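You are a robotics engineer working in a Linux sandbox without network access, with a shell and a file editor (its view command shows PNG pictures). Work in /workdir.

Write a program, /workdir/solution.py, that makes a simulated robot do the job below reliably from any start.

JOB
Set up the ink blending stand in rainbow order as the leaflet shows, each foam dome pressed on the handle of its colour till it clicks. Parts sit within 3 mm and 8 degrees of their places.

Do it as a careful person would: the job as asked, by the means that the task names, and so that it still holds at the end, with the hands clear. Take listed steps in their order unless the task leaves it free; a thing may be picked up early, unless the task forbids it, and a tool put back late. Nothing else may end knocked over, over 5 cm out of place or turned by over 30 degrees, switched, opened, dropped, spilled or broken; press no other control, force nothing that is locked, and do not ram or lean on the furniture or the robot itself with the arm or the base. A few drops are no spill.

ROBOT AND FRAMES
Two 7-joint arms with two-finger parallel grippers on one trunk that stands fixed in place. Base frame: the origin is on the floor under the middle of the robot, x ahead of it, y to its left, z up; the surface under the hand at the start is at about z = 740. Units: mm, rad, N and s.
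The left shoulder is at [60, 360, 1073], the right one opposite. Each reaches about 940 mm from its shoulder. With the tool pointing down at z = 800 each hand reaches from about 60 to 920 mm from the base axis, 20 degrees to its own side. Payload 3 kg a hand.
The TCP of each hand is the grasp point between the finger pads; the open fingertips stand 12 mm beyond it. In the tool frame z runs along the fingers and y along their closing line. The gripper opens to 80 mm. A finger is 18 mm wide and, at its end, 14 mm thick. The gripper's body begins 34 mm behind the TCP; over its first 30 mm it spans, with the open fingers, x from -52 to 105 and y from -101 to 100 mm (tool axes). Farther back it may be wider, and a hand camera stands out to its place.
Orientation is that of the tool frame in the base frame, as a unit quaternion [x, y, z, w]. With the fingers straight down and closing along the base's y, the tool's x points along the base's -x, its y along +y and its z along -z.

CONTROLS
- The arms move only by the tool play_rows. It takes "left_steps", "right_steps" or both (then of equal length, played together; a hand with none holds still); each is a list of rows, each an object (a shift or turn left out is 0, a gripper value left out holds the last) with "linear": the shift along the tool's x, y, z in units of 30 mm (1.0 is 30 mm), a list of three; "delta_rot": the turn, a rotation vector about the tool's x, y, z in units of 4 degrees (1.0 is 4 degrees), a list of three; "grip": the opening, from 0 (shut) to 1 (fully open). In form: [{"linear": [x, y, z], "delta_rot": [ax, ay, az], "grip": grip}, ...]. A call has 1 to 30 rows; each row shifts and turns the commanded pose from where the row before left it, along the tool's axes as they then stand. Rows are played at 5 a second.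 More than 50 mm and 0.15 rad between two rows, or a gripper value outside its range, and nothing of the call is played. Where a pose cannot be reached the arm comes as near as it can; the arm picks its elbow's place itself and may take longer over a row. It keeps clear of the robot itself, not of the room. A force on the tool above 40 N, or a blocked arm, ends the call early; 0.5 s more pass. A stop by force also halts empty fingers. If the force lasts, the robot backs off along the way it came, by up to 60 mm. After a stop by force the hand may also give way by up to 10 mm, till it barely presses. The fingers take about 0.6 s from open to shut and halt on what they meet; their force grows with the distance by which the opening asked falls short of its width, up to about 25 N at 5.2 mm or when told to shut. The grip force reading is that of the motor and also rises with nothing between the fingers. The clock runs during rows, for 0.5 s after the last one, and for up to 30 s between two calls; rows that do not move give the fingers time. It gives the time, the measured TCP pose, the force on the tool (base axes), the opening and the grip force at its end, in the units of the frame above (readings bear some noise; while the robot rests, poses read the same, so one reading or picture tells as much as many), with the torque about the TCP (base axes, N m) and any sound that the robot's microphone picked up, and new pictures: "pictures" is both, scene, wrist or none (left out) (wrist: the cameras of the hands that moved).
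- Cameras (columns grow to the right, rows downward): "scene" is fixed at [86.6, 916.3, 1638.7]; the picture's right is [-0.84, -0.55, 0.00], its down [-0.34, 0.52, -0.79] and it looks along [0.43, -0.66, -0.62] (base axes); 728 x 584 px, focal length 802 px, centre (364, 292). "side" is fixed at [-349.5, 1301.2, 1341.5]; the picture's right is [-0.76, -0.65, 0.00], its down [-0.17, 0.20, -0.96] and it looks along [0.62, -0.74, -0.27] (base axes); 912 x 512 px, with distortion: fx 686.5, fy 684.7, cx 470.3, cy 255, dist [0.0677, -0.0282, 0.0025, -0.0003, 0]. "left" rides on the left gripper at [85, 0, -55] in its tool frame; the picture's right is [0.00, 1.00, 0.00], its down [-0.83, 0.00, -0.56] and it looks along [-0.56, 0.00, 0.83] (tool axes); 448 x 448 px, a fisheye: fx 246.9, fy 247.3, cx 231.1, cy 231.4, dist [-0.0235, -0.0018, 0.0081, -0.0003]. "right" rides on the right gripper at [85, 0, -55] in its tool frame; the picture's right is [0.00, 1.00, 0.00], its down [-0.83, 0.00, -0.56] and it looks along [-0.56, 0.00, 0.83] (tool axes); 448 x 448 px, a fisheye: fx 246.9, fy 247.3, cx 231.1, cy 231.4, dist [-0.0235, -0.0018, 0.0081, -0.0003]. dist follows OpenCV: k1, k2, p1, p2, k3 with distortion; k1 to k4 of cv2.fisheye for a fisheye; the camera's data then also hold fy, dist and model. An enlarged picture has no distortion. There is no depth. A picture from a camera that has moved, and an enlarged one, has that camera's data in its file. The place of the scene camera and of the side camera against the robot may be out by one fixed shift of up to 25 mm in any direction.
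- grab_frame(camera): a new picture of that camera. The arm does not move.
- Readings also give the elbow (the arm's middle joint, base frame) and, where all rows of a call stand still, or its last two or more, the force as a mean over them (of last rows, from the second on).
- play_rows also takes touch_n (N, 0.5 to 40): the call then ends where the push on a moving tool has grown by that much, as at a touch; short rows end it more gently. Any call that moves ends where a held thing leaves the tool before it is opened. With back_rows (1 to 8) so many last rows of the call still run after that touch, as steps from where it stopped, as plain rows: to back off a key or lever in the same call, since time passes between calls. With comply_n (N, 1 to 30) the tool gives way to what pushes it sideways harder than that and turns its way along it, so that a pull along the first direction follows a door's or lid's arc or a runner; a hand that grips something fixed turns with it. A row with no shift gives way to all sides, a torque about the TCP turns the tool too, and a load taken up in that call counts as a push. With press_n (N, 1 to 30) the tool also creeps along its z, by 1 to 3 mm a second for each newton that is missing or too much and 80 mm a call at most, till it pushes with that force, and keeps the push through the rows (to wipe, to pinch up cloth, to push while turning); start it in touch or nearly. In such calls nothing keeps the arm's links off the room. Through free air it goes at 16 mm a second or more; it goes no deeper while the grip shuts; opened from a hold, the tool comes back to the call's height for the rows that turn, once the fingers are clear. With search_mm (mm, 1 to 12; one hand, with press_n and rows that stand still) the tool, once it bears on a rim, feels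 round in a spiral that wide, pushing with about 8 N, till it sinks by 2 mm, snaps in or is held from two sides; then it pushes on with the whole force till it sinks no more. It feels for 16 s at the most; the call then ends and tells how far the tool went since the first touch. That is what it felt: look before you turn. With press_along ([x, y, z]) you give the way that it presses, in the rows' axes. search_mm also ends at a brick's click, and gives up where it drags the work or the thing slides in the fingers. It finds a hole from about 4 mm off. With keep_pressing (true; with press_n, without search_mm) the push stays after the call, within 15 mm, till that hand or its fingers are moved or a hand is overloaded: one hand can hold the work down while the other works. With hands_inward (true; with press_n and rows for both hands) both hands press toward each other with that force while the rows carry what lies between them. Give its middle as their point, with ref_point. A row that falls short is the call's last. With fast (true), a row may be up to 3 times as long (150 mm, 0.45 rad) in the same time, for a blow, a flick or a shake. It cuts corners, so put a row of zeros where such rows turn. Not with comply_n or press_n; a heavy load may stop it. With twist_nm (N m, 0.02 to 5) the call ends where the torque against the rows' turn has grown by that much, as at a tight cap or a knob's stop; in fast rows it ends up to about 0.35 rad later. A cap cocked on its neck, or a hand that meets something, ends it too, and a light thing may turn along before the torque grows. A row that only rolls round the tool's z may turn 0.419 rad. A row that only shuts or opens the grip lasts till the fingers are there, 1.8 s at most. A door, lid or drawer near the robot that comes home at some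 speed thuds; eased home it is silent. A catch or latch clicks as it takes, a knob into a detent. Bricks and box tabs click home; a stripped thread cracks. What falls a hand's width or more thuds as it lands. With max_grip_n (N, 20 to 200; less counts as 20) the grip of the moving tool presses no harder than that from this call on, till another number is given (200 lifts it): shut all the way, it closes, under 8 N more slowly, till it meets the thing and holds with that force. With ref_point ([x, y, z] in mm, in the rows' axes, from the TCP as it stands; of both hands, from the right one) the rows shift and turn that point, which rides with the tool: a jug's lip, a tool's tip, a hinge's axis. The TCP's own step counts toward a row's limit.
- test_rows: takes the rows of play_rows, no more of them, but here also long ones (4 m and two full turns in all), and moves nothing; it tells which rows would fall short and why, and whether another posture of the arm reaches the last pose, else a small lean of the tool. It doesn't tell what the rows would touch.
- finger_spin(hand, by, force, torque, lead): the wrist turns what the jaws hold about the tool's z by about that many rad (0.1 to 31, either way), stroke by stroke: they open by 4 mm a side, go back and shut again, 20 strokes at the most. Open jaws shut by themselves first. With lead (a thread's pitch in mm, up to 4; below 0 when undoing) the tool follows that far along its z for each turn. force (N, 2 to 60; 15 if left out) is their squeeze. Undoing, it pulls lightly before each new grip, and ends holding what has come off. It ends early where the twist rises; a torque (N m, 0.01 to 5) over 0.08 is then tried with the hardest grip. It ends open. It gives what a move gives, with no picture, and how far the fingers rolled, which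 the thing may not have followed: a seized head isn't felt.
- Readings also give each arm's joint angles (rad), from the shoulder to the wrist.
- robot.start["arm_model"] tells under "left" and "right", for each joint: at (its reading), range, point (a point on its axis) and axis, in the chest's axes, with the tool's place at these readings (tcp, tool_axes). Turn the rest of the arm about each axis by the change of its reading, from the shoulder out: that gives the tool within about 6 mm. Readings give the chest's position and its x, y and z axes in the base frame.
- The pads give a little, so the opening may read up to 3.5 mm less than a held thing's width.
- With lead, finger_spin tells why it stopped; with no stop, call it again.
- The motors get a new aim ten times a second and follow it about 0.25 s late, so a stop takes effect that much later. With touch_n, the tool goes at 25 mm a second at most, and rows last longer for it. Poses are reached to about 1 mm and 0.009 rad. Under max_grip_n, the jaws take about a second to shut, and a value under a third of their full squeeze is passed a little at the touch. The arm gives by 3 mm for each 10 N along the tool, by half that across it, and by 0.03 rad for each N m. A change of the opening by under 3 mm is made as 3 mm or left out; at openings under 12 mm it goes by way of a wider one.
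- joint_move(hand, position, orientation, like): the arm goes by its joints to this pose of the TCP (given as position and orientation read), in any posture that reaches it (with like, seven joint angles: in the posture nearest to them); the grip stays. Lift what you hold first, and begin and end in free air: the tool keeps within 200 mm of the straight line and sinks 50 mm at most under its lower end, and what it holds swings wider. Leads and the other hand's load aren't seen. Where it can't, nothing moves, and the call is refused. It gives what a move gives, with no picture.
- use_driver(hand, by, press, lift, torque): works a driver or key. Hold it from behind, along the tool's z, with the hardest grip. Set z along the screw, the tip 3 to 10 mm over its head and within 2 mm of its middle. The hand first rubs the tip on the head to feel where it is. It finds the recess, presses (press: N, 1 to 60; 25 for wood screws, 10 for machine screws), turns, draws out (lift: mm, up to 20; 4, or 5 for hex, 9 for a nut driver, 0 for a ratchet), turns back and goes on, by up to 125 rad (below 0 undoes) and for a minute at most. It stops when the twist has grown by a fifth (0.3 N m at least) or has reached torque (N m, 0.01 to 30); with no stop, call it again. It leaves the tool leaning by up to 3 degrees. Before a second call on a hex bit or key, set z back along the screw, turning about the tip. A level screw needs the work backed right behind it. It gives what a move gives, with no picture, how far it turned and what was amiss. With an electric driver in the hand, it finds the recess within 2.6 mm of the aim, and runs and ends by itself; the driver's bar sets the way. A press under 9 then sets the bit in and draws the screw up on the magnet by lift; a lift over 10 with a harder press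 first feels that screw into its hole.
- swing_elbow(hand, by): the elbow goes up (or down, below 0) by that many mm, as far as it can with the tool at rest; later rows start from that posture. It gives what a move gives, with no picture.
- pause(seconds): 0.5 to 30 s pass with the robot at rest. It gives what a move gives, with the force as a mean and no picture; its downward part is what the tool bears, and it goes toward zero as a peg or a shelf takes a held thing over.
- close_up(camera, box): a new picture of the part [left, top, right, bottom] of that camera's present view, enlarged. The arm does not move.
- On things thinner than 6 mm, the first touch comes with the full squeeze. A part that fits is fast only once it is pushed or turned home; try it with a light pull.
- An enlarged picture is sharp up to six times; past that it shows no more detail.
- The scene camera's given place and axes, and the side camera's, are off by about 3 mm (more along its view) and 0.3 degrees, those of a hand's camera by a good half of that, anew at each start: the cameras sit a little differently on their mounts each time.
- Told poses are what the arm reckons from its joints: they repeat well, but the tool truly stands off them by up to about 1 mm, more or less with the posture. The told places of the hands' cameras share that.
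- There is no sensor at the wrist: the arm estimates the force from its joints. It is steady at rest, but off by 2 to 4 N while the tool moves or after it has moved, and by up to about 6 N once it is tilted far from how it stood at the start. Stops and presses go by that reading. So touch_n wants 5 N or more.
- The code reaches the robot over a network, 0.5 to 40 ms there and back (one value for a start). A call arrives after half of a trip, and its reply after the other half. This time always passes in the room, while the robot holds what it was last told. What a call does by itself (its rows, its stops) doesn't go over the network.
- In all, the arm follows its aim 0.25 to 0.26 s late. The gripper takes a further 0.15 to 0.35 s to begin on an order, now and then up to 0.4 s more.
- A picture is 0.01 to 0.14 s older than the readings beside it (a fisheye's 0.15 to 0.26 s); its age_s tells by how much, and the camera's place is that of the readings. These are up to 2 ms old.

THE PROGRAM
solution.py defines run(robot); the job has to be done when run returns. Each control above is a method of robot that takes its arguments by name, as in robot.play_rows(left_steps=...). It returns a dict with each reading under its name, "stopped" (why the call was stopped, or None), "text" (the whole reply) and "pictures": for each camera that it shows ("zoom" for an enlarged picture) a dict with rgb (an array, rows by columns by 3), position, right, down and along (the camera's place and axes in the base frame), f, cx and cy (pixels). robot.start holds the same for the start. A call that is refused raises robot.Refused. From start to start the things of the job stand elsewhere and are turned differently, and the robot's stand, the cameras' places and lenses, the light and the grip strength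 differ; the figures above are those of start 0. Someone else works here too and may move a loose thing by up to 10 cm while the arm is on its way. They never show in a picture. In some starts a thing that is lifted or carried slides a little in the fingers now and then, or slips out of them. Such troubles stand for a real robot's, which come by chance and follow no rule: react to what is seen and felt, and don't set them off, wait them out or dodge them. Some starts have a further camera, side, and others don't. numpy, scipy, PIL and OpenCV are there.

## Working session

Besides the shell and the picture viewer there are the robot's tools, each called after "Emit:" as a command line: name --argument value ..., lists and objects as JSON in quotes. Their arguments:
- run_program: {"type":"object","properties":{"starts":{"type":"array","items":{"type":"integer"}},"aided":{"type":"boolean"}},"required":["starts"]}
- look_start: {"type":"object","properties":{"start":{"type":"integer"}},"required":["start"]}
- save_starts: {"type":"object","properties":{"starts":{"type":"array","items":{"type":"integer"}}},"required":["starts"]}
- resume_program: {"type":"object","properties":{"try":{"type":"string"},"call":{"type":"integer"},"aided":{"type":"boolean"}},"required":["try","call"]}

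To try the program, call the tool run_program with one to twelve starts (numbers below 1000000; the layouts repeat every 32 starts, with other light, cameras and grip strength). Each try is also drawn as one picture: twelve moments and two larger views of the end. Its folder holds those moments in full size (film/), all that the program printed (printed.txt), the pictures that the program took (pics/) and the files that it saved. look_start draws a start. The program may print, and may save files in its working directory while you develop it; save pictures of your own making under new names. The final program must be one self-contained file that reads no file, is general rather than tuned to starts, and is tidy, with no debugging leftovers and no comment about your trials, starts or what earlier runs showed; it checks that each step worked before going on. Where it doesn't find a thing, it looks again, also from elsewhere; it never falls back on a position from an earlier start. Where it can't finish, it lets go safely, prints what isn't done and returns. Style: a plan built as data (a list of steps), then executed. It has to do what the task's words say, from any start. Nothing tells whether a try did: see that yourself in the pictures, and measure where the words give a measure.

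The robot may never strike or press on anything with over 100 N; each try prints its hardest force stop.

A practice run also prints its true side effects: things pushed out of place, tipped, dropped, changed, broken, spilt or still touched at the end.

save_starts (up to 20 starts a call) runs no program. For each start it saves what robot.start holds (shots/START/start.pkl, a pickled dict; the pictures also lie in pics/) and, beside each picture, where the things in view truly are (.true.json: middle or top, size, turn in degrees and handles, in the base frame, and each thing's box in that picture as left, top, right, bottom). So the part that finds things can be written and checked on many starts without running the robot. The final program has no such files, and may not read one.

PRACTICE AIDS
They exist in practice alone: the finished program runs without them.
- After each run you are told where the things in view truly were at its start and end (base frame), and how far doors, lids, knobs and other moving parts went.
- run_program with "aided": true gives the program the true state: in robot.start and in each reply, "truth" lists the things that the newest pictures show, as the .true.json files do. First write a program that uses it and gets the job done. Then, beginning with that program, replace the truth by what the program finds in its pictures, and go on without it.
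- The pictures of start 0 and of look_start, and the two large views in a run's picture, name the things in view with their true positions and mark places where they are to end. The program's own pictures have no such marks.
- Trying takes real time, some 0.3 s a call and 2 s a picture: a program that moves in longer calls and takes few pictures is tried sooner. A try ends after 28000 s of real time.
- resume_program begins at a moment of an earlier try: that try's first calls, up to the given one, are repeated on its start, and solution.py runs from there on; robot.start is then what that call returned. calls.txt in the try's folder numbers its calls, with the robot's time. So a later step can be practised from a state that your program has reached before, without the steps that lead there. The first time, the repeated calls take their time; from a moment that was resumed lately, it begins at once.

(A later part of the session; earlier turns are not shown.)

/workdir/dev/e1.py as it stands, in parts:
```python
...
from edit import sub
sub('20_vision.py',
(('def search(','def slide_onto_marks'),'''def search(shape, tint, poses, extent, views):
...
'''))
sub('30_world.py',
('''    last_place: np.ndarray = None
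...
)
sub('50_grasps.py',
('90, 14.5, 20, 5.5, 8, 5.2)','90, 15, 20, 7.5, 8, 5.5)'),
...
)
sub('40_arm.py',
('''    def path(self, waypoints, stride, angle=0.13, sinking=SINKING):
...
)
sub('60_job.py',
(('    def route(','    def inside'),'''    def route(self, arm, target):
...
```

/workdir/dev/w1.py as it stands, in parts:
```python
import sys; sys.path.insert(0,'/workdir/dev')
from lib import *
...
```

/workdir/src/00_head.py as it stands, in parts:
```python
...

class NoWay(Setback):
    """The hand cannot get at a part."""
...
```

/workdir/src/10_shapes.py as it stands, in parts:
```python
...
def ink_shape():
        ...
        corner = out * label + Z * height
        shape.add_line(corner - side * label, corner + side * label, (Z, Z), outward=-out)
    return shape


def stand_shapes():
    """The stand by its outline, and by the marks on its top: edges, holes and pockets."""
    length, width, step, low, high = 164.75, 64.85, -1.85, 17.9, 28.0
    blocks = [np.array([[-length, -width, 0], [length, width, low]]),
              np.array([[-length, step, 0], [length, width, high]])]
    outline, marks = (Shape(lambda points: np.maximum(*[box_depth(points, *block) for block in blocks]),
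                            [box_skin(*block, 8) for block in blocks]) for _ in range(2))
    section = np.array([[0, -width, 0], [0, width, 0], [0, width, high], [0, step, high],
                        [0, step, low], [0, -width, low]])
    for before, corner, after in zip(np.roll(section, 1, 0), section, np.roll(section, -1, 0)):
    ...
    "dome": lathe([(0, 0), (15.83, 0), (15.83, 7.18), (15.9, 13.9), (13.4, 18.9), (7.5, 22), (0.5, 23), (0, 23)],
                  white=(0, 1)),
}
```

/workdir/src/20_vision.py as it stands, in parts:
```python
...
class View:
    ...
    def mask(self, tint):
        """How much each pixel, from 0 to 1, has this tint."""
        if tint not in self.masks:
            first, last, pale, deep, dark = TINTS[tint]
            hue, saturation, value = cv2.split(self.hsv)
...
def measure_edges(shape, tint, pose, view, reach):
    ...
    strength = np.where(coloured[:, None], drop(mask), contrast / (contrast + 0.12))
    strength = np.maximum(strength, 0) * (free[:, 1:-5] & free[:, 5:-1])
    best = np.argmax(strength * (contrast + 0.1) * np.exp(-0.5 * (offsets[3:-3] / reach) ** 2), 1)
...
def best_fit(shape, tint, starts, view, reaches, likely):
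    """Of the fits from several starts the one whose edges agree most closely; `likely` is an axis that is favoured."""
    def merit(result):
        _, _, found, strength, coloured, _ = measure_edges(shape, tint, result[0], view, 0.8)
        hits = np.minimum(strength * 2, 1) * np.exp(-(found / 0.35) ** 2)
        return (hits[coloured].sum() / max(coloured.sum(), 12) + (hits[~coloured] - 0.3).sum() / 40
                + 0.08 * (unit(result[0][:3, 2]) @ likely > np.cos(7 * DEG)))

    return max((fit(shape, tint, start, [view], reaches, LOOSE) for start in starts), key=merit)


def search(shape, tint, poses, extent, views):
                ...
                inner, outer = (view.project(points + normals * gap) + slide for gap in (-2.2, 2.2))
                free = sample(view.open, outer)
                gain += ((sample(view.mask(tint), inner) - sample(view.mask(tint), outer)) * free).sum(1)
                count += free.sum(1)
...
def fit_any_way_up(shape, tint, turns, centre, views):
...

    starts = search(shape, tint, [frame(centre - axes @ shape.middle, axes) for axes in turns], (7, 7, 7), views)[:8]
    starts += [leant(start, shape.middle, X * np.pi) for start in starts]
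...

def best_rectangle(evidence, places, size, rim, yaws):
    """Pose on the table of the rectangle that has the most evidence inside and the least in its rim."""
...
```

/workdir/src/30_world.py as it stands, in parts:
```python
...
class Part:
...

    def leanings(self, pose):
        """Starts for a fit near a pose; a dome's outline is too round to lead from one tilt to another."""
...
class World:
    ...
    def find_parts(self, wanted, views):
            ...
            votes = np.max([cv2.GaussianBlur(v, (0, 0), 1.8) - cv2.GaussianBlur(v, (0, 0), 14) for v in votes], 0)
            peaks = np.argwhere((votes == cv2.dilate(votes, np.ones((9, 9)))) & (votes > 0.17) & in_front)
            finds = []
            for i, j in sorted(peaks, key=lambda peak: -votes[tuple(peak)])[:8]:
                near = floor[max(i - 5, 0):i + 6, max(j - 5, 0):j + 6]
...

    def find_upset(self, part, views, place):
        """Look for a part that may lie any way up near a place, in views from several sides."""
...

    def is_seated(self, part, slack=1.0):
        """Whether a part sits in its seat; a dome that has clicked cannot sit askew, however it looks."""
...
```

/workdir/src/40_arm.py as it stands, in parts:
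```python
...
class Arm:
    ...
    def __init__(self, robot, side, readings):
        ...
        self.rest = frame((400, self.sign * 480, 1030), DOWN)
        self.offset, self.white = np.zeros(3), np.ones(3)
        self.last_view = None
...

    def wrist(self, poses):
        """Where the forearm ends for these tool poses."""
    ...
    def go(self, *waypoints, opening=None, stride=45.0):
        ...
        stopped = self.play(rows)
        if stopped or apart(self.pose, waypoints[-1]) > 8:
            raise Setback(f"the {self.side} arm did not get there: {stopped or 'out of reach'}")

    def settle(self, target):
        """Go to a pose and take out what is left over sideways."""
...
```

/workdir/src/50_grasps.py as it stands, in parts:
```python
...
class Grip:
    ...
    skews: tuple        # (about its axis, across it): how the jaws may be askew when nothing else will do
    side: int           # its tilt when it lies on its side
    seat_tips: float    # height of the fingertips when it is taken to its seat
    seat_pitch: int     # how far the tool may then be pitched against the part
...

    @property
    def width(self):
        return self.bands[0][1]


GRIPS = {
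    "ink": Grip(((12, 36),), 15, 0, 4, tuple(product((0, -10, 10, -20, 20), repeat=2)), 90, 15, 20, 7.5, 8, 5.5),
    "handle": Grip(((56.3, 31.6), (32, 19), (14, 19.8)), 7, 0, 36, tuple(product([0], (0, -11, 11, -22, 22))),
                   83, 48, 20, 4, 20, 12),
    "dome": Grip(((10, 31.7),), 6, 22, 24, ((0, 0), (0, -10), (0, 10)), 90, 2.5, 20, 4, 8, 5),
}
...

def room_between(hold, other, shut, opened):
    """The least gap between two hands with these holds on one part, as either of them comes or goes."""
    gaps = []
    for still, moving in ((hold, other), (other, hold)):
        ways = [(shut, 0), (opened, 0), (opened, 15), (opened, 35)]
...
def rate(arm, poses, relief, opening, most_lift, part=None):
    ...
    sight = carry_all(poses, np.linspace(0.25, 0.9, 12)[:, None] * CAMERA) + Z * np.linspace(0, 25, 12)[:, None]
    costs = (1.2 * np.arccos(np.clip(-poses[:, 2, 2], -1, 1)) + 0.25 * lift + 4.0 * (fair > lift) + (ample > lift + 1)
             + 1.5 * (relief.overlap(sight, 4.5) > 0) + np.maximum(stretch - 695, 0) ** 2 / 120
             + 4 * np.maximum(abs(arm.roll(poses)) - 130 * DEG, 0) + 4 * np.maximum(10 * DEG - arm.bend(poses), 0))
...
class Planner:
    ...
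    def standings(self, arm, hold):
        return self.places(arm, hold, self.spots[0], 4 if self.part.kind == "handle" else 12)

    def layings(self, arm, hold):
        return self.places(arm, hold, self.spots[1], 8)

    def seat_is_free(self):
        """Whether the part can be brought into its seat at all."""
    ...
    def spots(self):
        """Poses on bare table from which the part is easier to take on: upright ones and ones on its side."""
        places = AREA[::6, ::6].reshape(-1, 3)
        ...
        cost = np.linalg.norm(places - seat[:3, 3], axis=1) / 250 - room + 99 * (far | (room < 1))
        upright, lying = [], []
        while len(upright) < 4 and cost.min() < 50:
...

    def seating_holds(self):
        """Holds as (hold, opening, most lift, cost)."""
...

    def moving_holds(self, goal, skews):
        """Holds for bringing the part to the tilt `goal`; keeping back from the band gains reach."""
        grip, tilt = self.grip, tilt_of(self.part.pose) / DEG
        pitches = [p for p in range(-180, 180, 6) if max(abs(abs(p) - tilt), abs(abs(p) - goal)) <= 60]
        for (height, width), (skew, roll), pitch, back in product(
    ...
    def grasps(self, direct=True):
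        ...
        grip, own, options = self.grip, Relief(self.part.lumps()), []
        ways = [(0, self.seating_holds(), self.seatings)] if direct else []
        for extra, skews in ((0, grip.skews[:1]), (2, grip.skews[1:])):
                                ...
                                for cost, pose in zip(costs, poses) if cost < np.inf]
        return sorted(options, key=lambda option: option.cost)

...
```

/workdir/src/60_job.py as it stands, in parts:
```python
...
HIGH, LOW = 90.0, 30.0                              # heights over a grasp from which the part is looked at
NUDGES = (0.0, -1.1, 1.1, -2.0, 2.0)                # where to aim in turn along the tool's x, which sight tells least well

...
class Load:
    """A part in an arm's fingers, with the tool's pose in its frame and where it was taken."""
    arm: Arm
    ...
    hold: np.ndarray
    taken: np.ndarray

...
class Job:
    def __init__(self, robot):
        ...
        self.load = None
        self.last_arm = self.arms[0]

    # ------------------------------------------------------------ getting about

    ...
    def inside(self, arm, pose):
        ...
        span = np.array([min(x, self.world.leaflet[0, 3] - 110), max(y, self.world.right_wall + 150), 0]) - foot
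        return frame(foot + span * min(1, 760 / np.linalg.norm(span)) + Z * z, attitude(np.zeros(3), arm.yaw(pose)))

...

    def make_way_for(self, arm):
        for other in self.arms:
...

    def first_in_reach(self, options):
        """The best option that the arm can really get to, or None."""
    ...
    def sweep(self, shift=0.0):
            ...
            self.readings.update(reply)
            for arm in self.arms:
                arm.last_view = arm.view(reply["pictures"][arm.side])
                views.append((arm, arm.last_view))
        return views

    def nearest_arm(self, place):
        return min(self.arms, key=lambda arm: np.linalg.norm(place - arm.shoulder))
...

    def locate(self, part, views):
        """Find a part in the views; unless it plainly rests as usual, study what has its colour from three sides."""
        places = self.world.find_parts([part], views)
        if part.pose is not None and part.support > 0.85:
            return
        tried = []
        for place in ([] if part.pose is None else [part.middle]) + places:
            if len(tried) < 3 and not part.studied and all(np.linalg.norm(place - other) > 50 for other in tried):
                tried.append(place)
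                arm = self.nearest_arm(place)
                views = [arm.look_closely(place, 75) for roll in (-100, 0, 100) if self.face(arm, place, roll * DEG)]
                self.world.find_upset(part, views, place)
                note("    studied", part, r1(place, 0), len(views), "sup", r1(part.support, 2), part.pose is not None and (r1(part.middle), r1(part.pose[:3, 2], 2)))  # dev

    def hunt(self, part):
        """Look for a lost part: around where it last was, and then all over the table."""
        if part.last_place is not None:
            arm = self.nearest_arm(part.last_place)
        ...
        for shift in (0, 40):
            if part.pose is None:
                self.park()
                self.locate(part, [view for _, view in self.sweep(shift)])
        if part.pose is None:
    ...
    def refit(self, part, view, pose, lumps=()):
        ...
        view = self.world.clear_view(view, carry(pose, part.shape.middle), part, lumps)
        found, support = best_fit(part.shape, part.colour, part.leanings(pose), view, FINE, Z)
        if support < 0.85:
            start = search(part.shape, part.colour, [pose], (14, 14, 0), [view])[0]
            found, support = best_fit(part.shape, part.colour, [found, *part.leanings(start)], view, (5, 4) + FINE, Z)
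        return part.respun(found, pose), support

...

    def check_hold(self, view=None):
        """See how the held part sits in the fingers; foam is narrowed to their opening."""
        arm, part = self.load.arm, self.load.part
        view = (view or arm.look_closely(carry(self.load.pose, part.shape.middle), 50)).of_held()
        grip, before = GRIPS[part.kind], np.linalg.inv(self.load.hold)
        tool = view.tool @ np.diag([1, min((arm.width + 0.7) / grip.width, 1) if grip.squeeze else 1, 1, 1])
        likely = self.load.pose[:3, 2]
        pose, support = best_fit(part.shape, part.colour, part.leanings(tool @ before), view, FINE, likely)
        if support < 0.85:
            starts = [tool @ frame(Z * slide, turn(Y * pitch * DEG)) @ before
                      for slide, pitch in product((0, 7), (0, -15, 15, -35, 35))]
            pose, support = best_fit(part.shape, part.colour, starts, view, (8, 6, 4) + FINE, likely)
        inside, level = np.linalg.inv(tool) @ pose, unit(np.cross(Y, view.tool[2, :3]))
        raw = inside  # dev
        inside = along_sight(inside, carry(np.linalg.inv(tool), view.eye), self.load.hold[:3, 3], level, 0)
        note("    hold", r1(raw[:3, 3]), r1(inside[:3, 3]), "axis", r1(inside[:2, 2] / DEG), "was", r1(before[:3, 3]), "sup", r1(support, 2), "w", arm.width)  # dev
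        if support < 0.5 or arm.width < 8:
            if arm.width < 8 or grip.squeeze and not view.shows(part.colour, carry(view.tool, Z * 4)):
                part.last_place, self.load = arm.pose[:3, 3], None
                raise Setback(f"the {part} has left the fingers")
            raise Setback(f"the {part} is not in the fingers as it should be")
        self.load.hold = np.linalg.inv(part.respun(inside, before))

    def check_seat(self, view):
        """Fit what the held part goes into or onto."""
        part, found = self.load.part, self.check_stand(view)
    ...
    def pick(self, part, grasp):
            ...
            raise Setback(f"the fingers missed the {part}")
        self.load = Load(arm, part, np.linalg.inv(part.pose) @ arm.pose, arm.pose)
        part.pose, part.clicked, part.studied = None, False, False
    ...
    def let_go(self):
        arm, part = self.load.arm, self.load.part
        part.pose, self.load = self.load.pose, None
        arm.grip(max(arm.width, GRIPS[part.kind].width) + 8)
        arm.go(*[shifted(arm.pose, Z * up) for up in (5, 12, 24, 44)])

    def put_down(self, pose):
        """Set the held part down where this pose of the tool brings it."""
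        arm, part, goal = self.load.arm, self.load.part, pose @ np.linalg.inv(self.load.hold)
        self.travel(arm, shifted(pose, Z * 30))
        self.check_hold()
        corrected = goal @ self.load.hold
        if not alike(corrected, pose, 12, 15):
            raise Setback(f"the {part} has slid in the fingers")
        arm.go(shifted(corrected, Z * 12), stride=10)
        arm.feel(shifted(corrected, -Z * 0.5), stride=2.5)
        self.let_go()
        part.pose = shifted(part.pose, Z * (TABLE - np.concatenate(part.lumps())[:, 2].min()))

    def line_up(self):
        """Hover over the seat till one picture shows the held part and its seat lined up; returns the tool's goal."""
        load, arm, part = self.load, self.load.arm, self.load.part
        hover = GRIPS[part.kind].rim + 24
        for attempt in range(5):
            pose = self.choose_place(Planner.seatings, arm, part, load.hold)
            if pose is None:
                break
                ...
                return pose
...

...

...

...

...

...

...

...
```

View /workdir/pics/z.png

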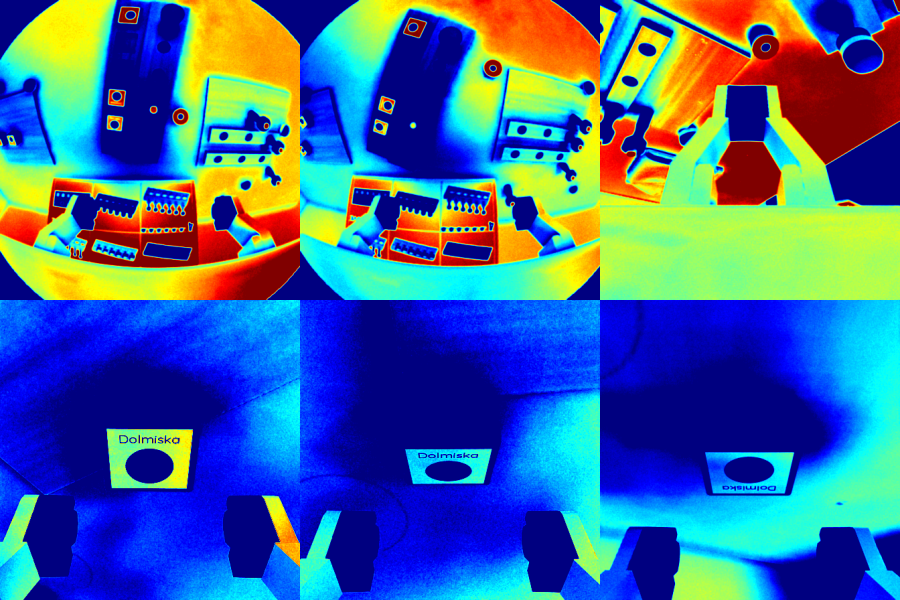

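```bash
cd /workdir && cat > /tmp/e.py <<'EOF'
import sys; sys.path.insert(0,'/workdir/dev')
from edit import sub
sub('10_shapes.py',
('''        shape.add_line(corner - side * label, corner + side * label, (Z, Z), outward=-out)
    return shape
''','''        shape.add_line(corner - side * label, corner + side * label, (Z, Z), outward=-out)
        seam = out * half + Z * 12
        shape.add_line(seam - side * inner, seam + side * inner, (out, out), outward=Z, coloured=False)
    return shape


def underside_shape(dome):
    """A dome by its white base, a ring around the socket."""
    shape = Shape(dome.depth, dome.lumps)
    shape.add_circle(Z * 0, 15.83, [(0, -1), (0, -1)], (1, 0))
    shape.add_circle(Z * 0, 6.3, [(0, -1), (0, -1)], (-1, 0))
    return shape
'''),
('''                  white=(0, 1)),
}''','''                  white=(0, 1)),
}
SHAPES["underside"] = underside_shape(SHAPES["dome"])'''))
sub('20_vision.py',
('''        """How much each pixel, from 0 to 1, has this tint."""
        if tint not in self.masks:
''','''        """How much each pixel, from 0 to 1, has this tint; white is a step of about 1 over its surroundings."""
        if tint == "white":
            return np.log(self.rgb.min(-1) + 0.02) / 0.3
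        if tint not in self.masks:
'''),
('strength = np.maximum(strength, 0) * (free','strength = np.clip(strength, 0, 1) * (free'),
('gain += ((sample(view.mask(tint), inner) - sample(view.mask(tint), outer)) * free).sum(1)',
 'gain += (np.clip(sample(mask, inner) - sample(mask, outer), -1, 1) * free).sum(1)'),
('free = sample(view.open, outer)\n','mask, free = view.mask(tint), sample(view.open, outer)\n'),
(('        return (hits[coloured].sum() / max','\n\n    return max((fit(shape, tint, start, [view]'),
'''        return (((hits - 0.3) / np.where(coloured, 55, 40)).sum()
                + 0.08 * (unit(result[0][:3, 2]) @ likely > np.cos(7 * DEG)))'''),
('def best_rectangle','''def white_rings(views, places):
    """Evidence, from 0 to 1, for a white ring with a dark middle at each place of a grid with 4 mm cells."""
    evidence = np.zeros(places.shape[:2])
    for view in views:
        pixels = view.project(places)
        light = sample(view.mask("white"), pixels)
        ring, outside = (np.array([np.roll(light, np.rint(out[:2] * cells).astype(int), (0, 1)) for out in around(8)])
                         for cells in (2.8, 5.3))
        score = np.clip(ring - outside, -1, 1).mean(0) * np.clip(ring.min(0) - light, 0, 1)
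        evidence = np.maximum(evidence, score * cv2.erode(sample(view.open, pixels), np.ones((5, 5))))
    return evidence


def peaks_of(votes, least):
    """Indices of the highest peaks of a grid, the highest first."""
    peaks = np.argwhere((votes == cv2.dilate(votes, np.ones((9, 9)))) & (votes > least))
    return sorted(map(tuple, peaks), key=lambda peak: -votes[peak])[:8]


def best_rectangle'''))
EOF
python3 /tmp/e.py && python3 build.py && cat > dev/w6.py <<'EOF'
import sys; sys.path.insert(0,'/workdir/dev')
from lib import *
from w1 import marks
import inspect; print(inspect.signature(marks))
for run,names in (('015_start2',[('547','right')]),('015_start2',[(str(n),s) for n in range(549,555) for s in('left','right')]),('015_start4',[('674','right')]),('015_start4',[(str(n),s) for n in range(676,682) for s in('left','right')])):
    vs=[V(run,n+'_'+s if 0 else n,s,80) if 0 else None for n,s in names]
    vs=[]
    for n,s in names:
        p=pic('/workdir/runs/%s/pics/%s_%s.png'%(run,n,s))
        for k in ('position','right','down','along'): p[k]=np.array(p[k])
        o,w=calib(run)[s]; vs.append(S.View(p,tool_of(p),80,o,w))
    e=S.white_rings(vs,S.AREA+S.Z*25)
    print(run,len(vs),[(S.AREA[p][:2].tolist(),round(e[p],2)) for p in S.peaks_of(e,0.3)])
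EOF
python3 dev/w6.py; sed -n 1,25p dev/w1.py
```

```text
(view, shape, tint, pose, reach=0.8)
015_start2 1 [([436.0, -92.0], np.float64(1.0)), ([596.0, -120.0], np.float64(1.0)), ([632.0, 0.0], np.float64(1.0)), ([636.0, 0.0], np.float64(1.0)), ([636.0, 4.0], np.float64(1.0)), ([676.0, -460.0], np.float64(0.97)), ([648.0, -128.0], np.float64(0.93)), ([940.0, -208.0], np.float64(0.5))]
015_start2 12 [([436.0, -88.0], np.float64(1.0)), ([440.0, -96.0], np.float64(1.0)), ([440.0, -88.0], np.float64(1.0)), ([444.0, -96.0], np.float64(1.0)), ([592.0, -116.0], np.float64(1.0)), ([596.0, -124.0], np.float64(1.0)), ([596.0, -116.0], np.float64(1.0)), ([596.0, -108.0], np.float64(1.0))]
015_start4 1 [([460.0, -208.0], np.float64(1.0)), ([464.0, -208.0], np.float64(1.0)), ([540.0, -72.0], np.float64(1.0)), ([540.0, -68.0], np.float64(1.0)), ([608.0, -272.0], np.float64(1.0)), ([656.0, -296.0], np.float64(1.0)), ([712.0, -616.0], np.float64(0.87)), ([620.0, -556.0], np.float64(0.47))]
015_start4 12 [([460.0, -204.0], np.float64(1.0)), ([464.0, -204.0], np.float64(1.0)), ([540.0, -68.0], np.float64(1.0)), ([544.0, -68.0], np.float64(1.0)), ([608.0, -268.0], np.float64(1.0)), ([608.0, -260.0], np.float64(1.0)), ([612.0, -276.0], np.float64(1.0)), ([612.0, -268.0], np.float64(1.0))]
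import sys; sys.path.insert(0,'/workdir/dev')
from lib import *
def marks(view,shape,tint,pose,reach=0.8):
    pts,n,found,st,col,px=S.measure_edges(shape,tint,pose,view,reach)
    im=cv2.cvtColor(view.picture['rgb'],cv2.COLOR_RGB2BGR).copy()
    hit=np.minimum(st*2,1)*(np.abs(found)<0.7)
    for p,h in zip(view.project(pts),hit): cv2.circle(im,tuple(int(c) for c in p),2,(0,255,0) if h>.7 else (0,255,255) if h>.3 else (255,0,255),-1)
    return im
if __name__=='__main__':
  run='014_start0'; ims=[]
  L=[(n,s) for n,s,z in frames(run) if z]
  for (n,s),col,pl,pitch in ((L[2],'red',(9.7,.1,26),-17),(L[7],'orange',(.5,-.4,25.9),0),(L[12],'orange',(0,-.4,25.8),0)):
    v=V(run,n,s,35.2).of_held()
    pose=v.tool@S.frame(pl,S.turn(S.Y*-pitch*S.DEG)@S.DOWN)
    p,sup=S.fit(S.SHAPES['ink'],col,pose,[v],(6,4)+S.FINE,S.LOOSE); print(n,sup,(np.linalg.inv(v.tool)@p)[:3,3])
    ims.append(marks(v,S.SHAPES['ink'],col,p))
  mont(ims,'/workdir/pics/z.png',3,448)
```

```bash
cd /workdir && cat > /tmp/e.py <<'EOF'
import sys; sys.path.insert(0,'/workdir/dev')
from edit import sub
sub('20_vision.py',
('    return evidence\n','    return cv2.GaussianBlur(evidence, (0, 0), 0.7)\n'),
(('    def merit(result):\n        edges = [measure_edges','    starts = search(shape, tint, [frame(centre'),
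'''    def merit(result):
        edges = [measure_edges(shape, tint, result[0], view, 2.5)[2:5] for view in views]
        return sum((np.minimum(strength * 2, 1) * np.exp(-(found / 1.8) ** 2) - 0.5)[coloured].sum()
                   for found, strength, coloured in edges)

'''))
sub('30_world.py',
('''    def leanings(self, pose):''','''    def looks(self, pose):
        """The shape and the tint by which the part is made out in a pose; a dome on its head hides its colour."""
        on_its_head = self.kind == "dome" and tilt_of(pose) > 130 * DEG
        return (SHAPES["underside"], "white") if on_its_head else (self.shape, self.colour)

    def leanings(self, pose):'''),
('''            peaks = np.argwhere((votes == cv2.dilate(votes, np.ones((9, 9)))) & (votes > 0.17) & in_front)
''',''),
('for i, j in sorted(peaks, key=lambda peak: -votes[tuple(peak)])[:8]:','for i, j in peaks_of(votes * in_front, 0.17):'),
(('    def find_upset','    def is_seated'),'''    def find_rings(self, views):
        """The places where a dome seems to lie on its head."""
        evidence = white_rings(self.without_known(views, RAINBOW), AREA + Z * 27) * ~self.behind_leaflet(AREA)
        return [AREA[peak] + Z * 25 for peak in peaks_of(evidence, 0.4)]

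    def find_upset(self, part, views, place):
        """Look for a part that may lie any way up near a place, in views from several sides."""
        part.pose, finds = None, [(None, 0.0)]
        views = [self.clear_view(view, place) for view in self.without_known(views, [part.colour])]
        steps = np.arange(-54, 55, 3)
        cells = place * [1, 1, 0] + grid(steps, steps, np.arange(TABLE + 2, TABLE + 100, 3)).reshape(len(steps), -1, 3)
        shares = [sample(view.mask(part.colour) * view.open, view.project(cells)) / len(views) for view in views]
        weight = np.sum(shares, 0) ** 8
        if np.sum(weight) > 10:
            centre = np.average(cells.reshape(-1, 3), 0, weight.ravel())
            finds.append(fit_any_way_up(part.shape, part.colour, all_turns(part.kind), centre, views))
        if part.kind == "dome" and views:
            rests = [frame((*place[:2], TABLE + height), DOWN) for height in range(23, 60, 7)]
            start = search(SHAPES["underside"], "white", rests, (28, 28, 0), views)[0]
            finds.append(fit(SHAPES["underside"], "white", start, views, (5, 4) + FINE, LOOSE))
        pose, part.support = max(finds, key=lambda find: find[1])
        self.dbg = finds  # dev
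        part.pose, part.studied = (pose, True) if part.support > 0.55 else (None, False)

'''))
sub('50_grasps.py',
('''    side: int           # its tilt when it lies on its side
''',''),
('''repeat=2)), 90, 15, 20''','''repeat=2)), 15, 20'''),
('''((56.3, 31.6), (32, 19), (14, 19.8))''','''((56.3, 31.6), (20, 19.8), (11, 19.8))'''),
('''83, 48, 20, 4''','''48, 20, 4'''),
('''(0, 10)), 90, 2.5''','''(0, 10)), 2.5'''),
('''def room_between(hold, other, shut, opened):
    """The least gap between two hands with these holds on one part, as either of them comes or goes."""
    gaps = []
''','''def is_upset(hold):
    """Whether a part is held so far off its axis that this hand cannot stand it up."""
    return hold[2, 2] > -0.48


def room_between(hold, other, shut):
    """The least gap between two hands with these holds on one part, as either of them comes or goes."""
    gaps, opened = [], shut + 2 * GAP
'''),
('''    costs = (1.2 * np.arccos(np.clip(-poses[:, 2, 2], -1, 1)) + 0.25 * lift + 4.0 * (fair > lift) + (ample > lift + 1)
''','''    lean = np.arccos(np.clip(-poses[:, 2, 2], -1, 1))
    costs = (1.2 * lean + 5 * np.maximum(lean - 40 * DEG, 0) + 0.25 * lift + 4.0 * (fair > lift) + (ample > lift + 1)
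'''),
('self.spots[0], 4 if','self.spots, 4 if'),
(('    def layings','    def seat_is_free'),'''    def takeovers(self, hold):
        """Costs and holds with which the other hand can take the part out of this hold."""
        square = 0 if self.part.kind == "ink" else np.arctan2(hold[1, 1], hold[0, 1])
        upright = next(own for own, _, _, cost in self.seating_holds() if cost == 0)
        holds = np.array([frame(axes=turn(Z * square) @ quarter) @ upright for quarter in quarter_turns()])
        room = np.array([room_between(hold, other, self.grip.width) for other in holds])
        return 8 / room[room > 2], holds[room > 2]

'''),
('''        """Poses on bare table from which the part is easier to take on: upright ones and ones on its side."""''',
 '''        """Poses on bare table from which the part is easier to take on."""'''),
(('        upright, lying = [], []','    def seating_holds'),'''        spots = []
        while len(spots) < 4 and cost.min() < 50:
            spots.append(frame(places[cost.argmin()], seat[:3, :3]))
            cost = cost + 1.5 * (np.linalg.norm(places - spots[-1][:3, 3], axis=1) < 120) + 99 * (cost == cost.min())
        return spots

'''),
('''    def moving_holds(self, goal, skews):
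        """Holds for bringing the part to the tilt `goal`; keeping back from the band gains reach."""''',
'''    def moving_holds(self, skews):
        """Holds that serve to move the part on, if not to seat it; keeping back from the band gains reach."""'''),
('if max(abs(abs(p) - tilt), abs(abs(p) - goal)) <= 60]','if abs(abs(p) - tilt) <= 60]'),
(('        ways = [(0, self.seating_holds(), self.seatings)] if direct','        return sorted(options'),
'''        ways = [(0, self.seating_holds())] * direct
        ways += [(5, self.moving_holds(grip.skews[:1])), (7, self.moving_holds(grip.skews[1:]))]
        turned = self.part.pose @ spins(self.part.kind)
        for base, holds in ways:
            if min((option.cost for option in options), default=np.inf) < base + 2.5:
                continue
            for (hold, opening, most_lift, extra), arm in product(holds, self.arms):
                costs, poses = rate(arm, turned @ hold, self.relief, opening, most_lift, own)
                if len(costs):
                    onward = (self.seatings(arm, hold) if base == 0 else
                              self.takeovers(hold) if is_upset(hold) else self.standings(arm, hold))
                    costs += base + extra + effort(arm, poses) + onward[0].min(initial=np.inf)
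                    for miss in self.part.misses:
                        costs += 3.0 * (np.linalg.norm(poses[:, :3, :3] - miss[:3, :3], axis=(1, 2)) < 0.5)
                    options += [Option(cost, arm, pose, opening, direct and (base == 0 or is_upset(hold)))
                                for cost, pose in zip(costs, poses) if cost < np.inf]
'''))
sub('40_arm.py',
('''        self.offset, self.white''','''        self.plain_joints = self.joints
        self.offset, self.white'''),
('''    def wrist(self, poses):''','''    @property
    def joints(self):
        return list(self.readings[self.side + "_joint angles"])

    @property
    def wound_up(self):
        """Whether the upper arm has twisted far round, which leaning the tool does bit by bit."""
        return abs(self.joints[2]) > 1.3

    def wrist(self, poses):'''),
('''    def settle(self, target):''','''    def unwind(self):
        """Go to the rest by the joints, into the plain posture."""
        note("    unwind", self.side, r1(self.joints))  # dev
        quaternion = Rotation.from_matrix(self.rest[:3, :3]).as_quat().tolist()
        self.readings.update(self.robot.joint_move(hand=self.side, position=self.rest[:3, 3].tolist(),
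                                                   orientation=quaternion, like=self.plain_joints))
        note("    unwound", r1(self.joints), r1(self.pose[:3, 3]), self.readings["stopped"])  # dev

    def settle(self, target):'''))
sub('60_job.py',
('''NUDGES = ''','''MEETING = np.array([520.0, 0, 945])                 # where a part is passed from hand to hand
NUDGES = '''),
(('    def make_way_for','    def first_in_reach'),'''    def other(self, arm):
        return self.arms[arm is self.arms[0]]

    def retire(self, arm):
        """Bring an arm to its rest, by its joints if need be."""
        if not alike(arm.pose, arm.rest, 10, 10):
            try:
                arm.go(*self.route(arm, arm.rest), opening=None if self.load and self.load.arm is arm else 80)
            except Setback:
                if arm.pose[2, 3] < CRUISE - 10:
                    raise
        if arm.wound_up or not alike(arm.pose, arm.rest, 10, 10):
            arm.unwind()

    def make_way_for(self, arm):
        self.retire(self.other(arm))

'''),
('''        return frame(foot + span * min(1, 760 / np.linalg.norm(span)) + Z * z, attitude(np.zeros(3), arm.yaw(pose)))''',
'''        span = unit(span) * np.clip(np.linalg.norm(span), 290, 760)
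        return frame(foot + span + Z * z, attitude(np.zeros(3), arm.yaw(pose)))'''),
(('    def locate','    def hunt'),'''    def locate(self, part, views):
        """Find a part by studying, from three sides, the places where the views show something like it."""
        places = self.world.find_parts([part], views)
        if part.pose is not None:
            places.insert(0, part.middle)
        elif part.kind == "dome":
            places = self.world.find_rings(views)[:2] + places
        tried = []
        for place in places:
            if len(tried) < 4 and not part.studied and all(np.linalg.norm(place - other) > 45 for other in tried):
                tried.append(place)
                arm = self.nearest_arm(place)
                views = [arm.look_closely(place, 75) for roll in (-100, 0, 100) if self.face(arm, place, roll * DEG)]
                self.world.find_upset(part, views, place)
                note("    studied", part, r1(place, 0), len(views), "sup", [r1(f[1], 2) for f in self.world.dbg[1:]], part.pose is not None and (r1(part.middle), r1(part.pose[:3, 2], 2)))  # dev

'''),
('''        found, support = best_fit(part.shape, part.colour, part.leanings(pose), view, FINE, Z)
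        if support < 0.85:
            start = search(part.shape, part.colour, [pose], (14, 14, 0), [view])[0]
            found, support = best_fit(part.shape, part.colour, [found, *part.leanings(start)], view, (5, 4) + FINE, Z)
''','''        looks, likely = part.looks(pose), Z if tilt_of(pose) < 45 * DEG else pose[:3, 2]
        found, support = best_fit(*looks, part.leanings(pose), view, FINE, likely)
        if support < 0.85:
            start = search(*looks, [pose], (14, 14, 0), [view])[0]
            found, support = best_fit(*looks, [found, *part.leanings(start)], view, (5, 4) + FINE, likely)
'''),
(('    def check_hold','    def check_seat'),'''    def check_hold(self, view=None):
        """See how the held part sits in the fingers, and tell whether that could be made out."""
        arm, part = self.load.arm, self.load.part
        grip, before = GRIPS[part.kind], np.linalg.inv(self.load.hold)
        if arm.width < max(grip.squeeze + 0.7, 8):
            part.last_place, self.load = arm.pose[:3, 3], None
            raise Setback(f"the {part} has left the fingers")
        view = (view or arm.look_closely(carry(self.load.pose, part.shape.middle), 50)).of_held()
        narrowed = min((arm.width + 0.7) / grip.width, 1) if grip.squeeze else 1
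        tool = view.tool @ np.diag([1, narrowed, 1, 1])
        looks, likely = part.looks(DOWN_POSE @ before), self.load.pose[:3, 2]
        pose, support = best_fit(*looks, part.leanings(tool @ before), view, FINE, likely)
        if support < 0.85:
            starts = [tool @ frame(shift, turn(Y * pitch * DEG)) @ before for shift, pitch in
                      product((Z * 0, Z * 7, X * 7, X * -7), (0, -15, 15, -35, 35))]
            pose, support = best_fit(*looks, [pose] + starts, view, (8, 6, 4) + FINE, likely)
        inside, level = np.linalg.inv(tool) @ pose, unit(np.cross(Y, view.tool[2, :3]))
        raw = inside  # dev
        inside = along_sight(inside, carry(np.linalg.inv(tool), view.eye), self.load.hold[:3, 3], level, 0)
        note("    hold", r1(raw[:3, 3]), r1(inside[:3, 3]), "axis", r1(inside[:2, 2] / DEG), "was", r1(before[:3, 3]), "sup", r1(support, 2), "w", arm.width)  # dev
        if support > 0.5:
            self.load.hold = np.linalg.inv(part.respun(inside, before))
        return support > 0.5

'''.replace('DOWN_POSE @ before','frame(axes=DOWN) @ before')),
(('    def put_down','    def line_up'),'''    def put_down(self, pose):
        """Set the held part down on a free spot, starting from a pose of the tool that leads there."""
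        load, arm, part = self.load, self.load.arm, self.load.part
        for _ in range(3):
            goal = pose @ np.linalg.inv(load.hold)
            self.travel(arm, shifted(pose, Z * 30))
            self.check_hold()
            if alike(goal @ load.hold, pose, 6, 8):
                arm.go(shifted(goal @ load.hold, Z * 12), stride=10)
                arm.feel(shifted(goal @ load.hold, -Z * 0.5), stride=2.5)
                self.let_go()
                part.pose = shifted(part.pose, Z * (TABLE - np.concatenate(part.lumps())[:, 2].min()))
                return
            pose = self.choose_place(Planner.standings, arm, part, load.hold)
            if pose is None:
                break
        raise Setback(f"the {part} has slid in the fingers")

    def meet(self):
        """Bring the held part to where the other hand can get at it; returns that hand's poses on its way in."""
        load, giver, taker = self.load, self.load.arm, self.other(self.load.arm)
        self.make_way_for(giver)
        for attempt in range(3):
            costs, holds = self.planner(load.part).takeovers(load.hold)
            pairs = [pair for hold in holds[np.argsort(costs)]
                     for pair in meetings((giver, taker), np.array([load.hold, hold]), MEETING)[:6]]
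            for give, take in [(giver.pose, load.pose @ hold) for hold in holds if attempt] + pairs:
                way = [shifted(take @ frame(-Z * 110), Y * taker.sign * 90), take @ frame(-Z * 110), take]
                if not taker.can_follow(way):
                    continue
                if alike(give, giver.pose, 1, 1):
                    return way
                if giver.can_follow(self.route(giver, give)):
                    self.travel(giver, give)
                    self.check_hold()
                    break
        raise Setback(f"the other hand cannot get at the {load.part}")

    def hand_over(self):
        """Pass the held part to the other hand, which takes it the right way up."""
        load, giver, taker, grip = self.load, self.load.arm, self.other(self.load.arm), GRIPS[self.load.part.kind]
        *way, take = self.meet()
        note("    hand over", r1(giver.joints), r1(giver.pose[:3, 2], 2), r1(take[:3, 2], 2))  # dev
        taker.go(*way, take @ frame(-Z * 45), opening=grip.width + 2 * GAP)
        taker.settle(take @ frame(-Z * 28))
        taker.feel(take)
        taken = apart(taker.pose, take) < 4
        if taken:
            taker.grip(grip.squeeze)
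            taken = taker.width > max(grip.squeeze + 0.7, 12)
        note("    taken", taken, r1(taker.pose[:3, 3] - take[:3, 3]), taker.width, giver.width, self.readings["left_wrist_force"], self.readings["right_wrist_force"])  # dev
        if taken:
            self.load = Load(taker, load.part, np.linalg.inv(load.pose) @ taker.pose, load.source)
        free = giver if taken else taker
        free.grip(grip.width + 2 * GAP)
        back = free.pose @ frame(-Z * 110)
        free.go(free.pose @ frame(-Z * 12), free.pose @ frame(-Z * 35), back, shifted(back, Y * free.sign * 90))
        self.retire(free)
        self.load.arm.go(self.inside(self.load.arm, at_height(self.load.arm.pose, CRUISE)))
        self.check_hold()
        if not taken:
            raise Setback(f"the other hand has missed the {load.part}")

'''),
('''            self.check_hold(view)
            self.check_seat(view)''','''            if not self.check_hold(view):
                raise Setback(f"the {part} is not in the fingers as it should be")
            self.check_seat(view)'''),
(('        load = self.load\n        ways = [(Planner.standings','            pose = self.choose_place(rated'),
'''        if is_upset(self.load.hold):
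            self.hand_over()
        load = self.load
        for rated, act in [(Planner.seatings, self.insert)] * direct + [(Planner.standings, self.put_down)]:
'''),
('''with the tool's pose in its frame and where it was taken."""''','''with the tool's pose in its frame and its own pose when it was taken."""'''),
('    taken: np.ndarray','    source: np.ndarray'),
('np.linalg.inv(part.pose) @ arm.pose, arm.pose)','np.linalg.inv(part.pose) @ arm.pose, part.pose)'),
(('    def rise(self)','    # ------------------------------------------------------------ steps'),
'''    def rise(self):
        for arm in self.arms:
            if arm.pose[2, 3] < CRUISE - 5:
                arm.go(shifted(arm.pose, Z * 12), at_height(arm.pose, CRUISE))

    def drop_off(self):
        """Lower the held part onto a free spot, whichever way up it is, and let go."""
        arm, part = self.load.arm, self.load.part
        spots = sorted(self.planner(part).spots, key=lambda spot: apart(spot, arm.pose)) or [self.load.source]
        over = self.inside(arm, frame((*spots[0][:2, 3], CRUISE), arm.pose[:3, :3]))
        self.travel(arm, at_height(over, TABLE + 90))
        arm.feel(at_height(over, TABLE + 14), stride=5)
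        self.let_go()
        part.last_place, part.pose = part.middle, None

    def recover(self, setback):
        """After a setback: raise the hands, and set down what is still held."""
        for attempt in range(6):
            print(f"Setback: {setback}")
            try:
                self.rise()
                if self.load:
                    self.check_hold()
                    self.deliver(False) if attempt < 2 else self.drop_off()
                return
            except Setback as further:
                setback = further

'''),
('''        if part.pose is None:
            self.hunt(part)
        grasp = self.approach''','''        for arm in self.arms:
            if arm.wound_up:
                self.retire(arm)
        if part.pose is None:
            self.hunt(part)
        grasp = self.approach'''),
(('    def park(self)','\n\ndef build_plan'),'''    def park(self):
        for arm in sorted(self.arms, key=lambda arm: arm is not self.last_arm):
            self.retire(arm)
'''))
EOF
python3 /tmp/e.py && python3 build.py && cat dev/v1.py
```

```text
"""kinematic dry run of the plan on surveyed worlds"""
import sys; sys.path.insert(0,'/workdir/dev')
from t14 import *
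S.note=lambda *a:None
class Dry(S.Job):
    def __init__(s,W):
        s.world=W; s.arms=arms; s.load=None; s.log=[]; s.last_arm=arms[0]; s.n=0
    def first_in_reach(s,o): return o[0] if o else None
    def survey(s): pass
    def inspect(s): pass
    def park(s): pass
    def press(s,c):
        d=s.world.part('dome',c)
        if d.done and not d.clicked:
            d.clicked=any(s.choose_place(S.Planner.seatings,a,d,S.frame(S.Z*35,S.DOWN)) is not None for a in arms)
    def recover(s,e): s.log.append('!!'+str(e))
    def move(s,part,direct):
        if part.pose is None: part.pose=s.world.seat(part); part.done=True; s.log.append('lost '+str(part)); return
        g=s.choose_grasp(part,direct); s.n+=1
        hold=np.linalg.inv(part.pose)@g.pose; tilt=S.tilt_of(part.pose)/S.DEG; part.pose=None
        for w in [S.Planner.seatings]*g.direct+[S.Planner.standings,S.Planner.layings]:
            p=s.choose_place(w,g.arm,part,hold)
            if p is not None: break
        else: s.log.append('NOPLACE '+str(part)); p=g.pose
        part.pose=p@np.linalg.inv(hold)
        if w is S.Planner.seatings: part.pose=s.world.seat(part); part.done=True
        else: part.pose=S.shifted(part.pose,S.Z*(740-np.concatenate(part.lumps())[:,2].min()))
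        if not part.done or g.cost>5: s.log.append('%s%s%s(%d):%s c%.0f t%d %s'%('' if direct else '*',part.kind[0],part.colour[0],tilt,g.arm.side[0],g.cost,np.degrees(np.arccos(min(1,-g.pose[2,2]))),w.__name__[:3]))
if __name__=='__main__':
  for s in map(int,sys.argv[1:]):
    W=load(s); J=Dry(W); t0=time.time()
    for step,*a in S.build_plan():
        try: getattr(J,step)(*a)
        except S.Setback as e: J.recover(e)
    print(s,'%ds'%(time.time()-t0),J.n,'moves',' | '.join(J.log),'LEFT',[str(p) for p in W.parts if not p.done or p.kind=='dome' and not p.clicked],flush=True)
```

```bash
cd /workdir && grep -n "419" -B3 -A12 runs/015_start1/printed.txt | cut -c1-160 | head -40; grep -h "^    shut 2[0-9]" runs/01[2-5]*/printed.txt | awk '{print $2}' | sort -n | tr '\n' ' '; echo; grep -h "^    hold.* w 2[0-9]" runs/01[2-5]*/printed.txt | awk '{print $NF}' | sort -n | uniq -c | tr '\n' ' '
```

```text
105-    seen green ink [441.8, 52.2, 755.2] tilt 80.3 sup 1.0 moved 0.2
106-    shut 35.8 26.2 at [-0.2, 0.3, 0.3]
107-    hold [5.9, -0.2, 14.2] [2.8, -0.2, 16.1] axis [-27.2, 0.4] was [5.5, -0.2, 13.8] sup 1.0 w 35.8
108:    place standings left c2.1 [419.0, -372.0, 757.0] tilt 28 roll 104 bend 41 o0
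109-    hold [9.8, -0.3, 15.3] [8.0, -0.3, 16.5] axis [-37.3, 0.2] was [2.8, -0.2, 16.1] sup 0.99 w 35.8
110-    ! t 404.6 stopped in row 5 (left hand): the force on the tool changed by as much as was asked {} [1.6, 0.3, -1.4]
111-green ink  t 407.5 real 701
112-Setback: the left arm did not get there: out of reach
113-green ink  t 410.4 real 705
114-Setback: the left arm did not get there: out of reach
115-green ink  t 411.4 real 707
116-Setback: the left arm did not get there: out of reach
117-blue ink  t 412.4 real 708
118-Setback: the left arm did not get there: out of reach
119-blue ink  t 416.8 real 717
120-Setback: the left arm did not get there: out of reach
21.0 22.3 22.4 22.5 24.0 24.3 24.3 24.3 24.3 24.3 24.4 24.4 24.4 24.5 24.5 24.5 24.6 24.6 24.6 24.7 24.7 24.8 24.8 24.8 25.0 25.1 25.1 25.9 25.9 26.2 26.8 
      2 21.0       2 22.3       3 22.4       7 22.5       2 24.1      14 24.3       9 24.4       4 24.5       4 24.6       3 24.7       4 24.8       2 24.9       2 25.0       1 25.2       3 25.9       6 26.2       2 26.8 
```

```bash
cd /workdir && cat > /tmp/e.py <<'EOF'
import sys; sys.path.insert(0,'/workdir/dev')
from edit import sub
sub('00_head.py',('''class NoWay(Setback):''','''class Stuck(Setback):
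    """An arm did not get to where it was sent."""


class NoWay(Setback):'''))
sub('40_arm.py',('raise Setback(f"the {self.side} arm did not get there','raise Stuck(f"the {self.side} arm did not get there'),
('''        if stopped or apart(self.pose, waypoints[-1]) > 8:
''','''        if stopped or apart(self.pose, waypoints[-1]) > 8:
            note("    stuck", self.side, r1(self.pose[:3, 3]), "for", r1(waypoints[-1][:3, 3]), r1(self.joints))  # dev
'''))
sub('60_job.py',
('''            except Setback:
                if arm.pose[2, 3] < CRUISE - 10''','''            except Stuck:
                if arm.pose[2, 3] < CRUISE - 10'''),
('''                    self.deliver(False) if attempt < 2 else self.drop_off()
                return
            except Setback as further:''','''                    self.deliver(False) if attempt < 2 else self.drop_off()
                elif isinstance(setback, Stuck):
                    self.park()
                return
            except self.troubles as further:'''),
('''        self.last_arm = self.arms[0]
''','''        self.last_arm = self.arms[0]
        self.troubles = (Setback, robot.Refused)
'''),
('''            except Setback as setback:
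                self.recover(setback)''','''            except self.troubles as setback:
                self.recover(setback)'''),
('''        except Setback as setback:
            job.recover''','''        except job.troubles as setback:
            job.recover'''),
('''"t", self.readings["time"], "real", round(_time.time() - T0))''','''"t", self.readings["time"], "q3", [r1(a.joints[2]) for a in self.arms], "real", round(_time.time() - T0))'''))
EOF
python3 /tmp/e.py && cat > dev/x_flip.py <<'EOF'

# parts are upset on purpose, and then have to be seated
def upset(self, kind, colour, mode):
    part = self.world.part(kind, colour)
    note("UPSET", part, mode)
    if part.pose is None: return
    grasp = self.approach(part, True)
    self.pick(part, grasp)
    if mode == "head":
        real = Planner.takeovers
        def reverse(pl, hold):
            square = 0 if kind == "ink" else np.arctan2(hold[1, 1], hold[0, 1])
            holds = np.array([frame(Z * 7, turn(Z * square) @ q) for q in quarter_turns()])
            room = np.array([room_between(hold, o, pl.grip.width) for o in holds])
            return 8 / room[room > 2], holds[room > 2]
        Planner.takeovers = reverse
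        try: self.hand_over()
        finally: Planner.takeovers = real
        self.drop_off()
    else:
        arm = self.load.arm
        spot = sorted(self.planner(part).spots, key=lambda s: apart(s, arm.rest))[0]
        over = self.inside(arm, frame((*spot[:2, 3], CRUISE), attitude(np.zeros(3), arm.bearing(spot[:3, 3]))))
        self.travel(arm, over)
        lean = over @ frame(axes=turn(Y * -(65 if kind == "handle" else 80) * DEG))
        arm.go(lean, at_height(lean, 850))
        arm.grip(60)
        arm.go(lean, over)
        part.last_place, part.pose, self.load = arm.pose[:3, 3], None, None
    note("UPSET done")
Job.upset = upset
def build_plan():
    P = [("survey",)]
    for kind, colour, mode in (("ink", "red", "head"), ("ink", "orange", "side"), ("handle", "red", "side"), ("dome", "red", "head")):
        P += [("upset", kind, colour, mode), ("seat", kind, colour)]
    return P + [("press", "red"), ("park",)]
EOF
sed -i 's/s.n=0/s.n=0; s.troubles=(S.Setback,)/; s/,S.Planner.layings\]/]/' dev/v1.py
python3 - <<'EOF'
s=open('/workdir/dev/v1.py').read()
s=s.replace("        for w in [S.Planner.seatings]","        if S.is_upset(hold):\n            c,h=s.planner(part).takeovers(hold); hold=h[c.argmin()]; g.arm=s.other(g.arm); s.log.append('HO')\n        for w in [S.Planner.seatings]")
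open('/workdir/dev/v1.py','w').write(s)
EOF
python3 build.py dev/x_flip.py && sed -n 1,25p dev/t14.py
```

```text
import sys; sys.path.insert(0,'/workdir/dev')
from t9 import *
rd={'left_position':[400,480,1030],'right_position':[400,-480,1030],'left_orientation':[0,1,0,0],'right_orientation':[0,1,0,0]}
arms=[S.Arm(None,h,rd) for h in ('left','right')]
def load(s):
    W=pickle.load(open('dev/world%d.pkl'%s,'rb'));T=truth(s)
    for p in W.parts:
        t=T.get((p.kind,p.colour))
        if p.pose is None: continue
        if (t['tilt']<3 if t else S.tilt_of(p.pose)<.25 and p.kind=='dome'):
            m=p.middle if not t else np.array(t['centre'])
            z=t['foot_top_z'][0] if t else W.floor_height(m[None])[0]
            p.pose=S.frame((m[0],m[1],z),S.turn(S.Z*np.arctan2(p.pose[1,0],p.pose[0,0])))
        elif t: p.pose=S.shifted(p.pose,np.array(t['centre'])-p.middle)
    return W
def show(p,g):
    far=min(np.linalg.norm(p.middle-a.shoulder) for a in arms)
    if not g: return 'NONE %s %s far %d tilt %d'%(p,p.middle.round(),far,np.degrees(S.tilt_of(p.pose)))
    o=g[0];return '%s%s:%s c%.1f t%d o%d far%d'%(p.kind[0],p.colour[0],o.arm.side[0],o.cost,np.degrees(np.arccos(min(1,-o.pose[2,2]))),o.opening,far)
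if __name__=='__main__':
  for s in map(int,sys.argv[1:]):
    W=load(s);out=[];t0=time.time()
    for kind in S.SEATS:
      for p in W.parts:
        if p.kind==kind and p.pose is not None:
```

```bash
cd /workdir && sed -i "s/^rd={/rd={'left_joint angles':[0]*7,'right_joint angles':[0]*7,/" dev/t14.py && cat > dev/v2.py <<'EOF'
import sys; sys.path.insert(0,'/workdir/dev')
from v1 import *
rng=np.random.default_rng(int(sys.argv[2]) if len(sys.argv)>2 else 0)
for s in map(int,sys.argv[1].split(',')):
    W=load(s); out=[]
    for kind,tilt in (('ink',180),('ink',90),('handle',83),('dome',180),('dome',90)):
        p=W.part(kind,'red'); old=p.pose; p.pose=None
        rel=S.Relief(W.solids())
        for trial in range(3):
            while 1:
                ax=S.turn(S.Z*rng.uniform(0,6.3))@S.turn(S.Y*tilt*S.DEG)
                c=W.stand[:3,3]+[rng.uniform(-200,200),rng.uniform(-250,250),0]
                pose=S.frame((c-ax@p.shape.middle)*[1,1,0]+S.Z*(740-(p.shape.skin@ax[2]).min()),ax)
                if c[0]>330 and rel.overlap(S.carry(pose,p.shape.skin)[None],1.5)[0]<.1: break
            p.pose=pose; t0=time.time()
            g=S.Planner(W,arms,p).grasps(True)
            o=g[0] if g else None
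            out.append('%s%d@%d,%d:'%(kind[0],tilt,*c[:2])+('NONE' if not o else '%s c%.1f t%d p%d %s'%(o.arm.side[0],o.cost,np.degrees(np.arccos(min(1,-o.pose[2,2]))),np.degrees(np.arccos(-(np.linalg.inv(pose)@o.pose)[2,2].clip(-1,1))),'HO' if o.direct else 'st'))+' %.0fs'%(time.time()-t0))
        p.pose=old
    print(s,' | '.join(out),flush=True)
EOF
python3 dev/v2.py 0,4
```

```text
0 i180@477,-326:r c6.9 t6 p174 HO 2s | i180@383,18:l c6.7 t0 p180 HO 2s | i180@523,151:r c8.2 t6 p173 HO 2s | i90@525,-279:l c8.4 t18 p108 HO 3s | i90@579,-191:l c14.0 t15 p102 HO 18s | i90@462,-320:l c7.7 t29 p119 HO 5s | h83@449,-301:r c6.5 t1 p84 HO 12s | h83@746,-164:r c11.5 t6 p89 HO 7s | h83@663,8:r c12.0 t12 p96 HO 7s | d180@415,17:r c6.2 t0 p180 HO 3s | d180@739,-213:r c6.4 t0 p180 HO 1s | d180@473,-225:r c6.2 t0 p180 HO 3s | d90@460,-284:l c8.4 t24 p114 HO 5s | d90@593,-202:NONE 1s | d90@515,-307:l c8.3 t29 p119 HO 4s
4 i180@445,-47:r c6.7 t0 p180 HO 2s | i180@784,-91:r c6.8 t0 p180 HO 2s | i180@502,-48:r c6.7 t0 p180 HO 2s | i90@520,-388:r c9.5 t11 p102 HO 3s | i90@719,-145:l c7.5 t29 p119 HO 5s | i90@764,-105:l c7.6 t29 p119 HO 2s | h83@493,-408:r c6.5 t4 p78 HO 10s | h83@680,-396:r c7.2 t18 p102 HO 7s | h83@758,-198:NONE 2s | d180@429,11:l c6.4 t0 p180 HO 3s | d180@396,-93:r c6.4 t0 p180 HO 3s | d180@663,-382:r c6.5 t0 p180 HO 1s | d90@594,-107:l c9.8 t23 p108 HO 9s | d90@429,-282:l c9.1 t18 p108 HO 3s | d90@422,-45:l c8.3 t29 p119 HO 4s
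```

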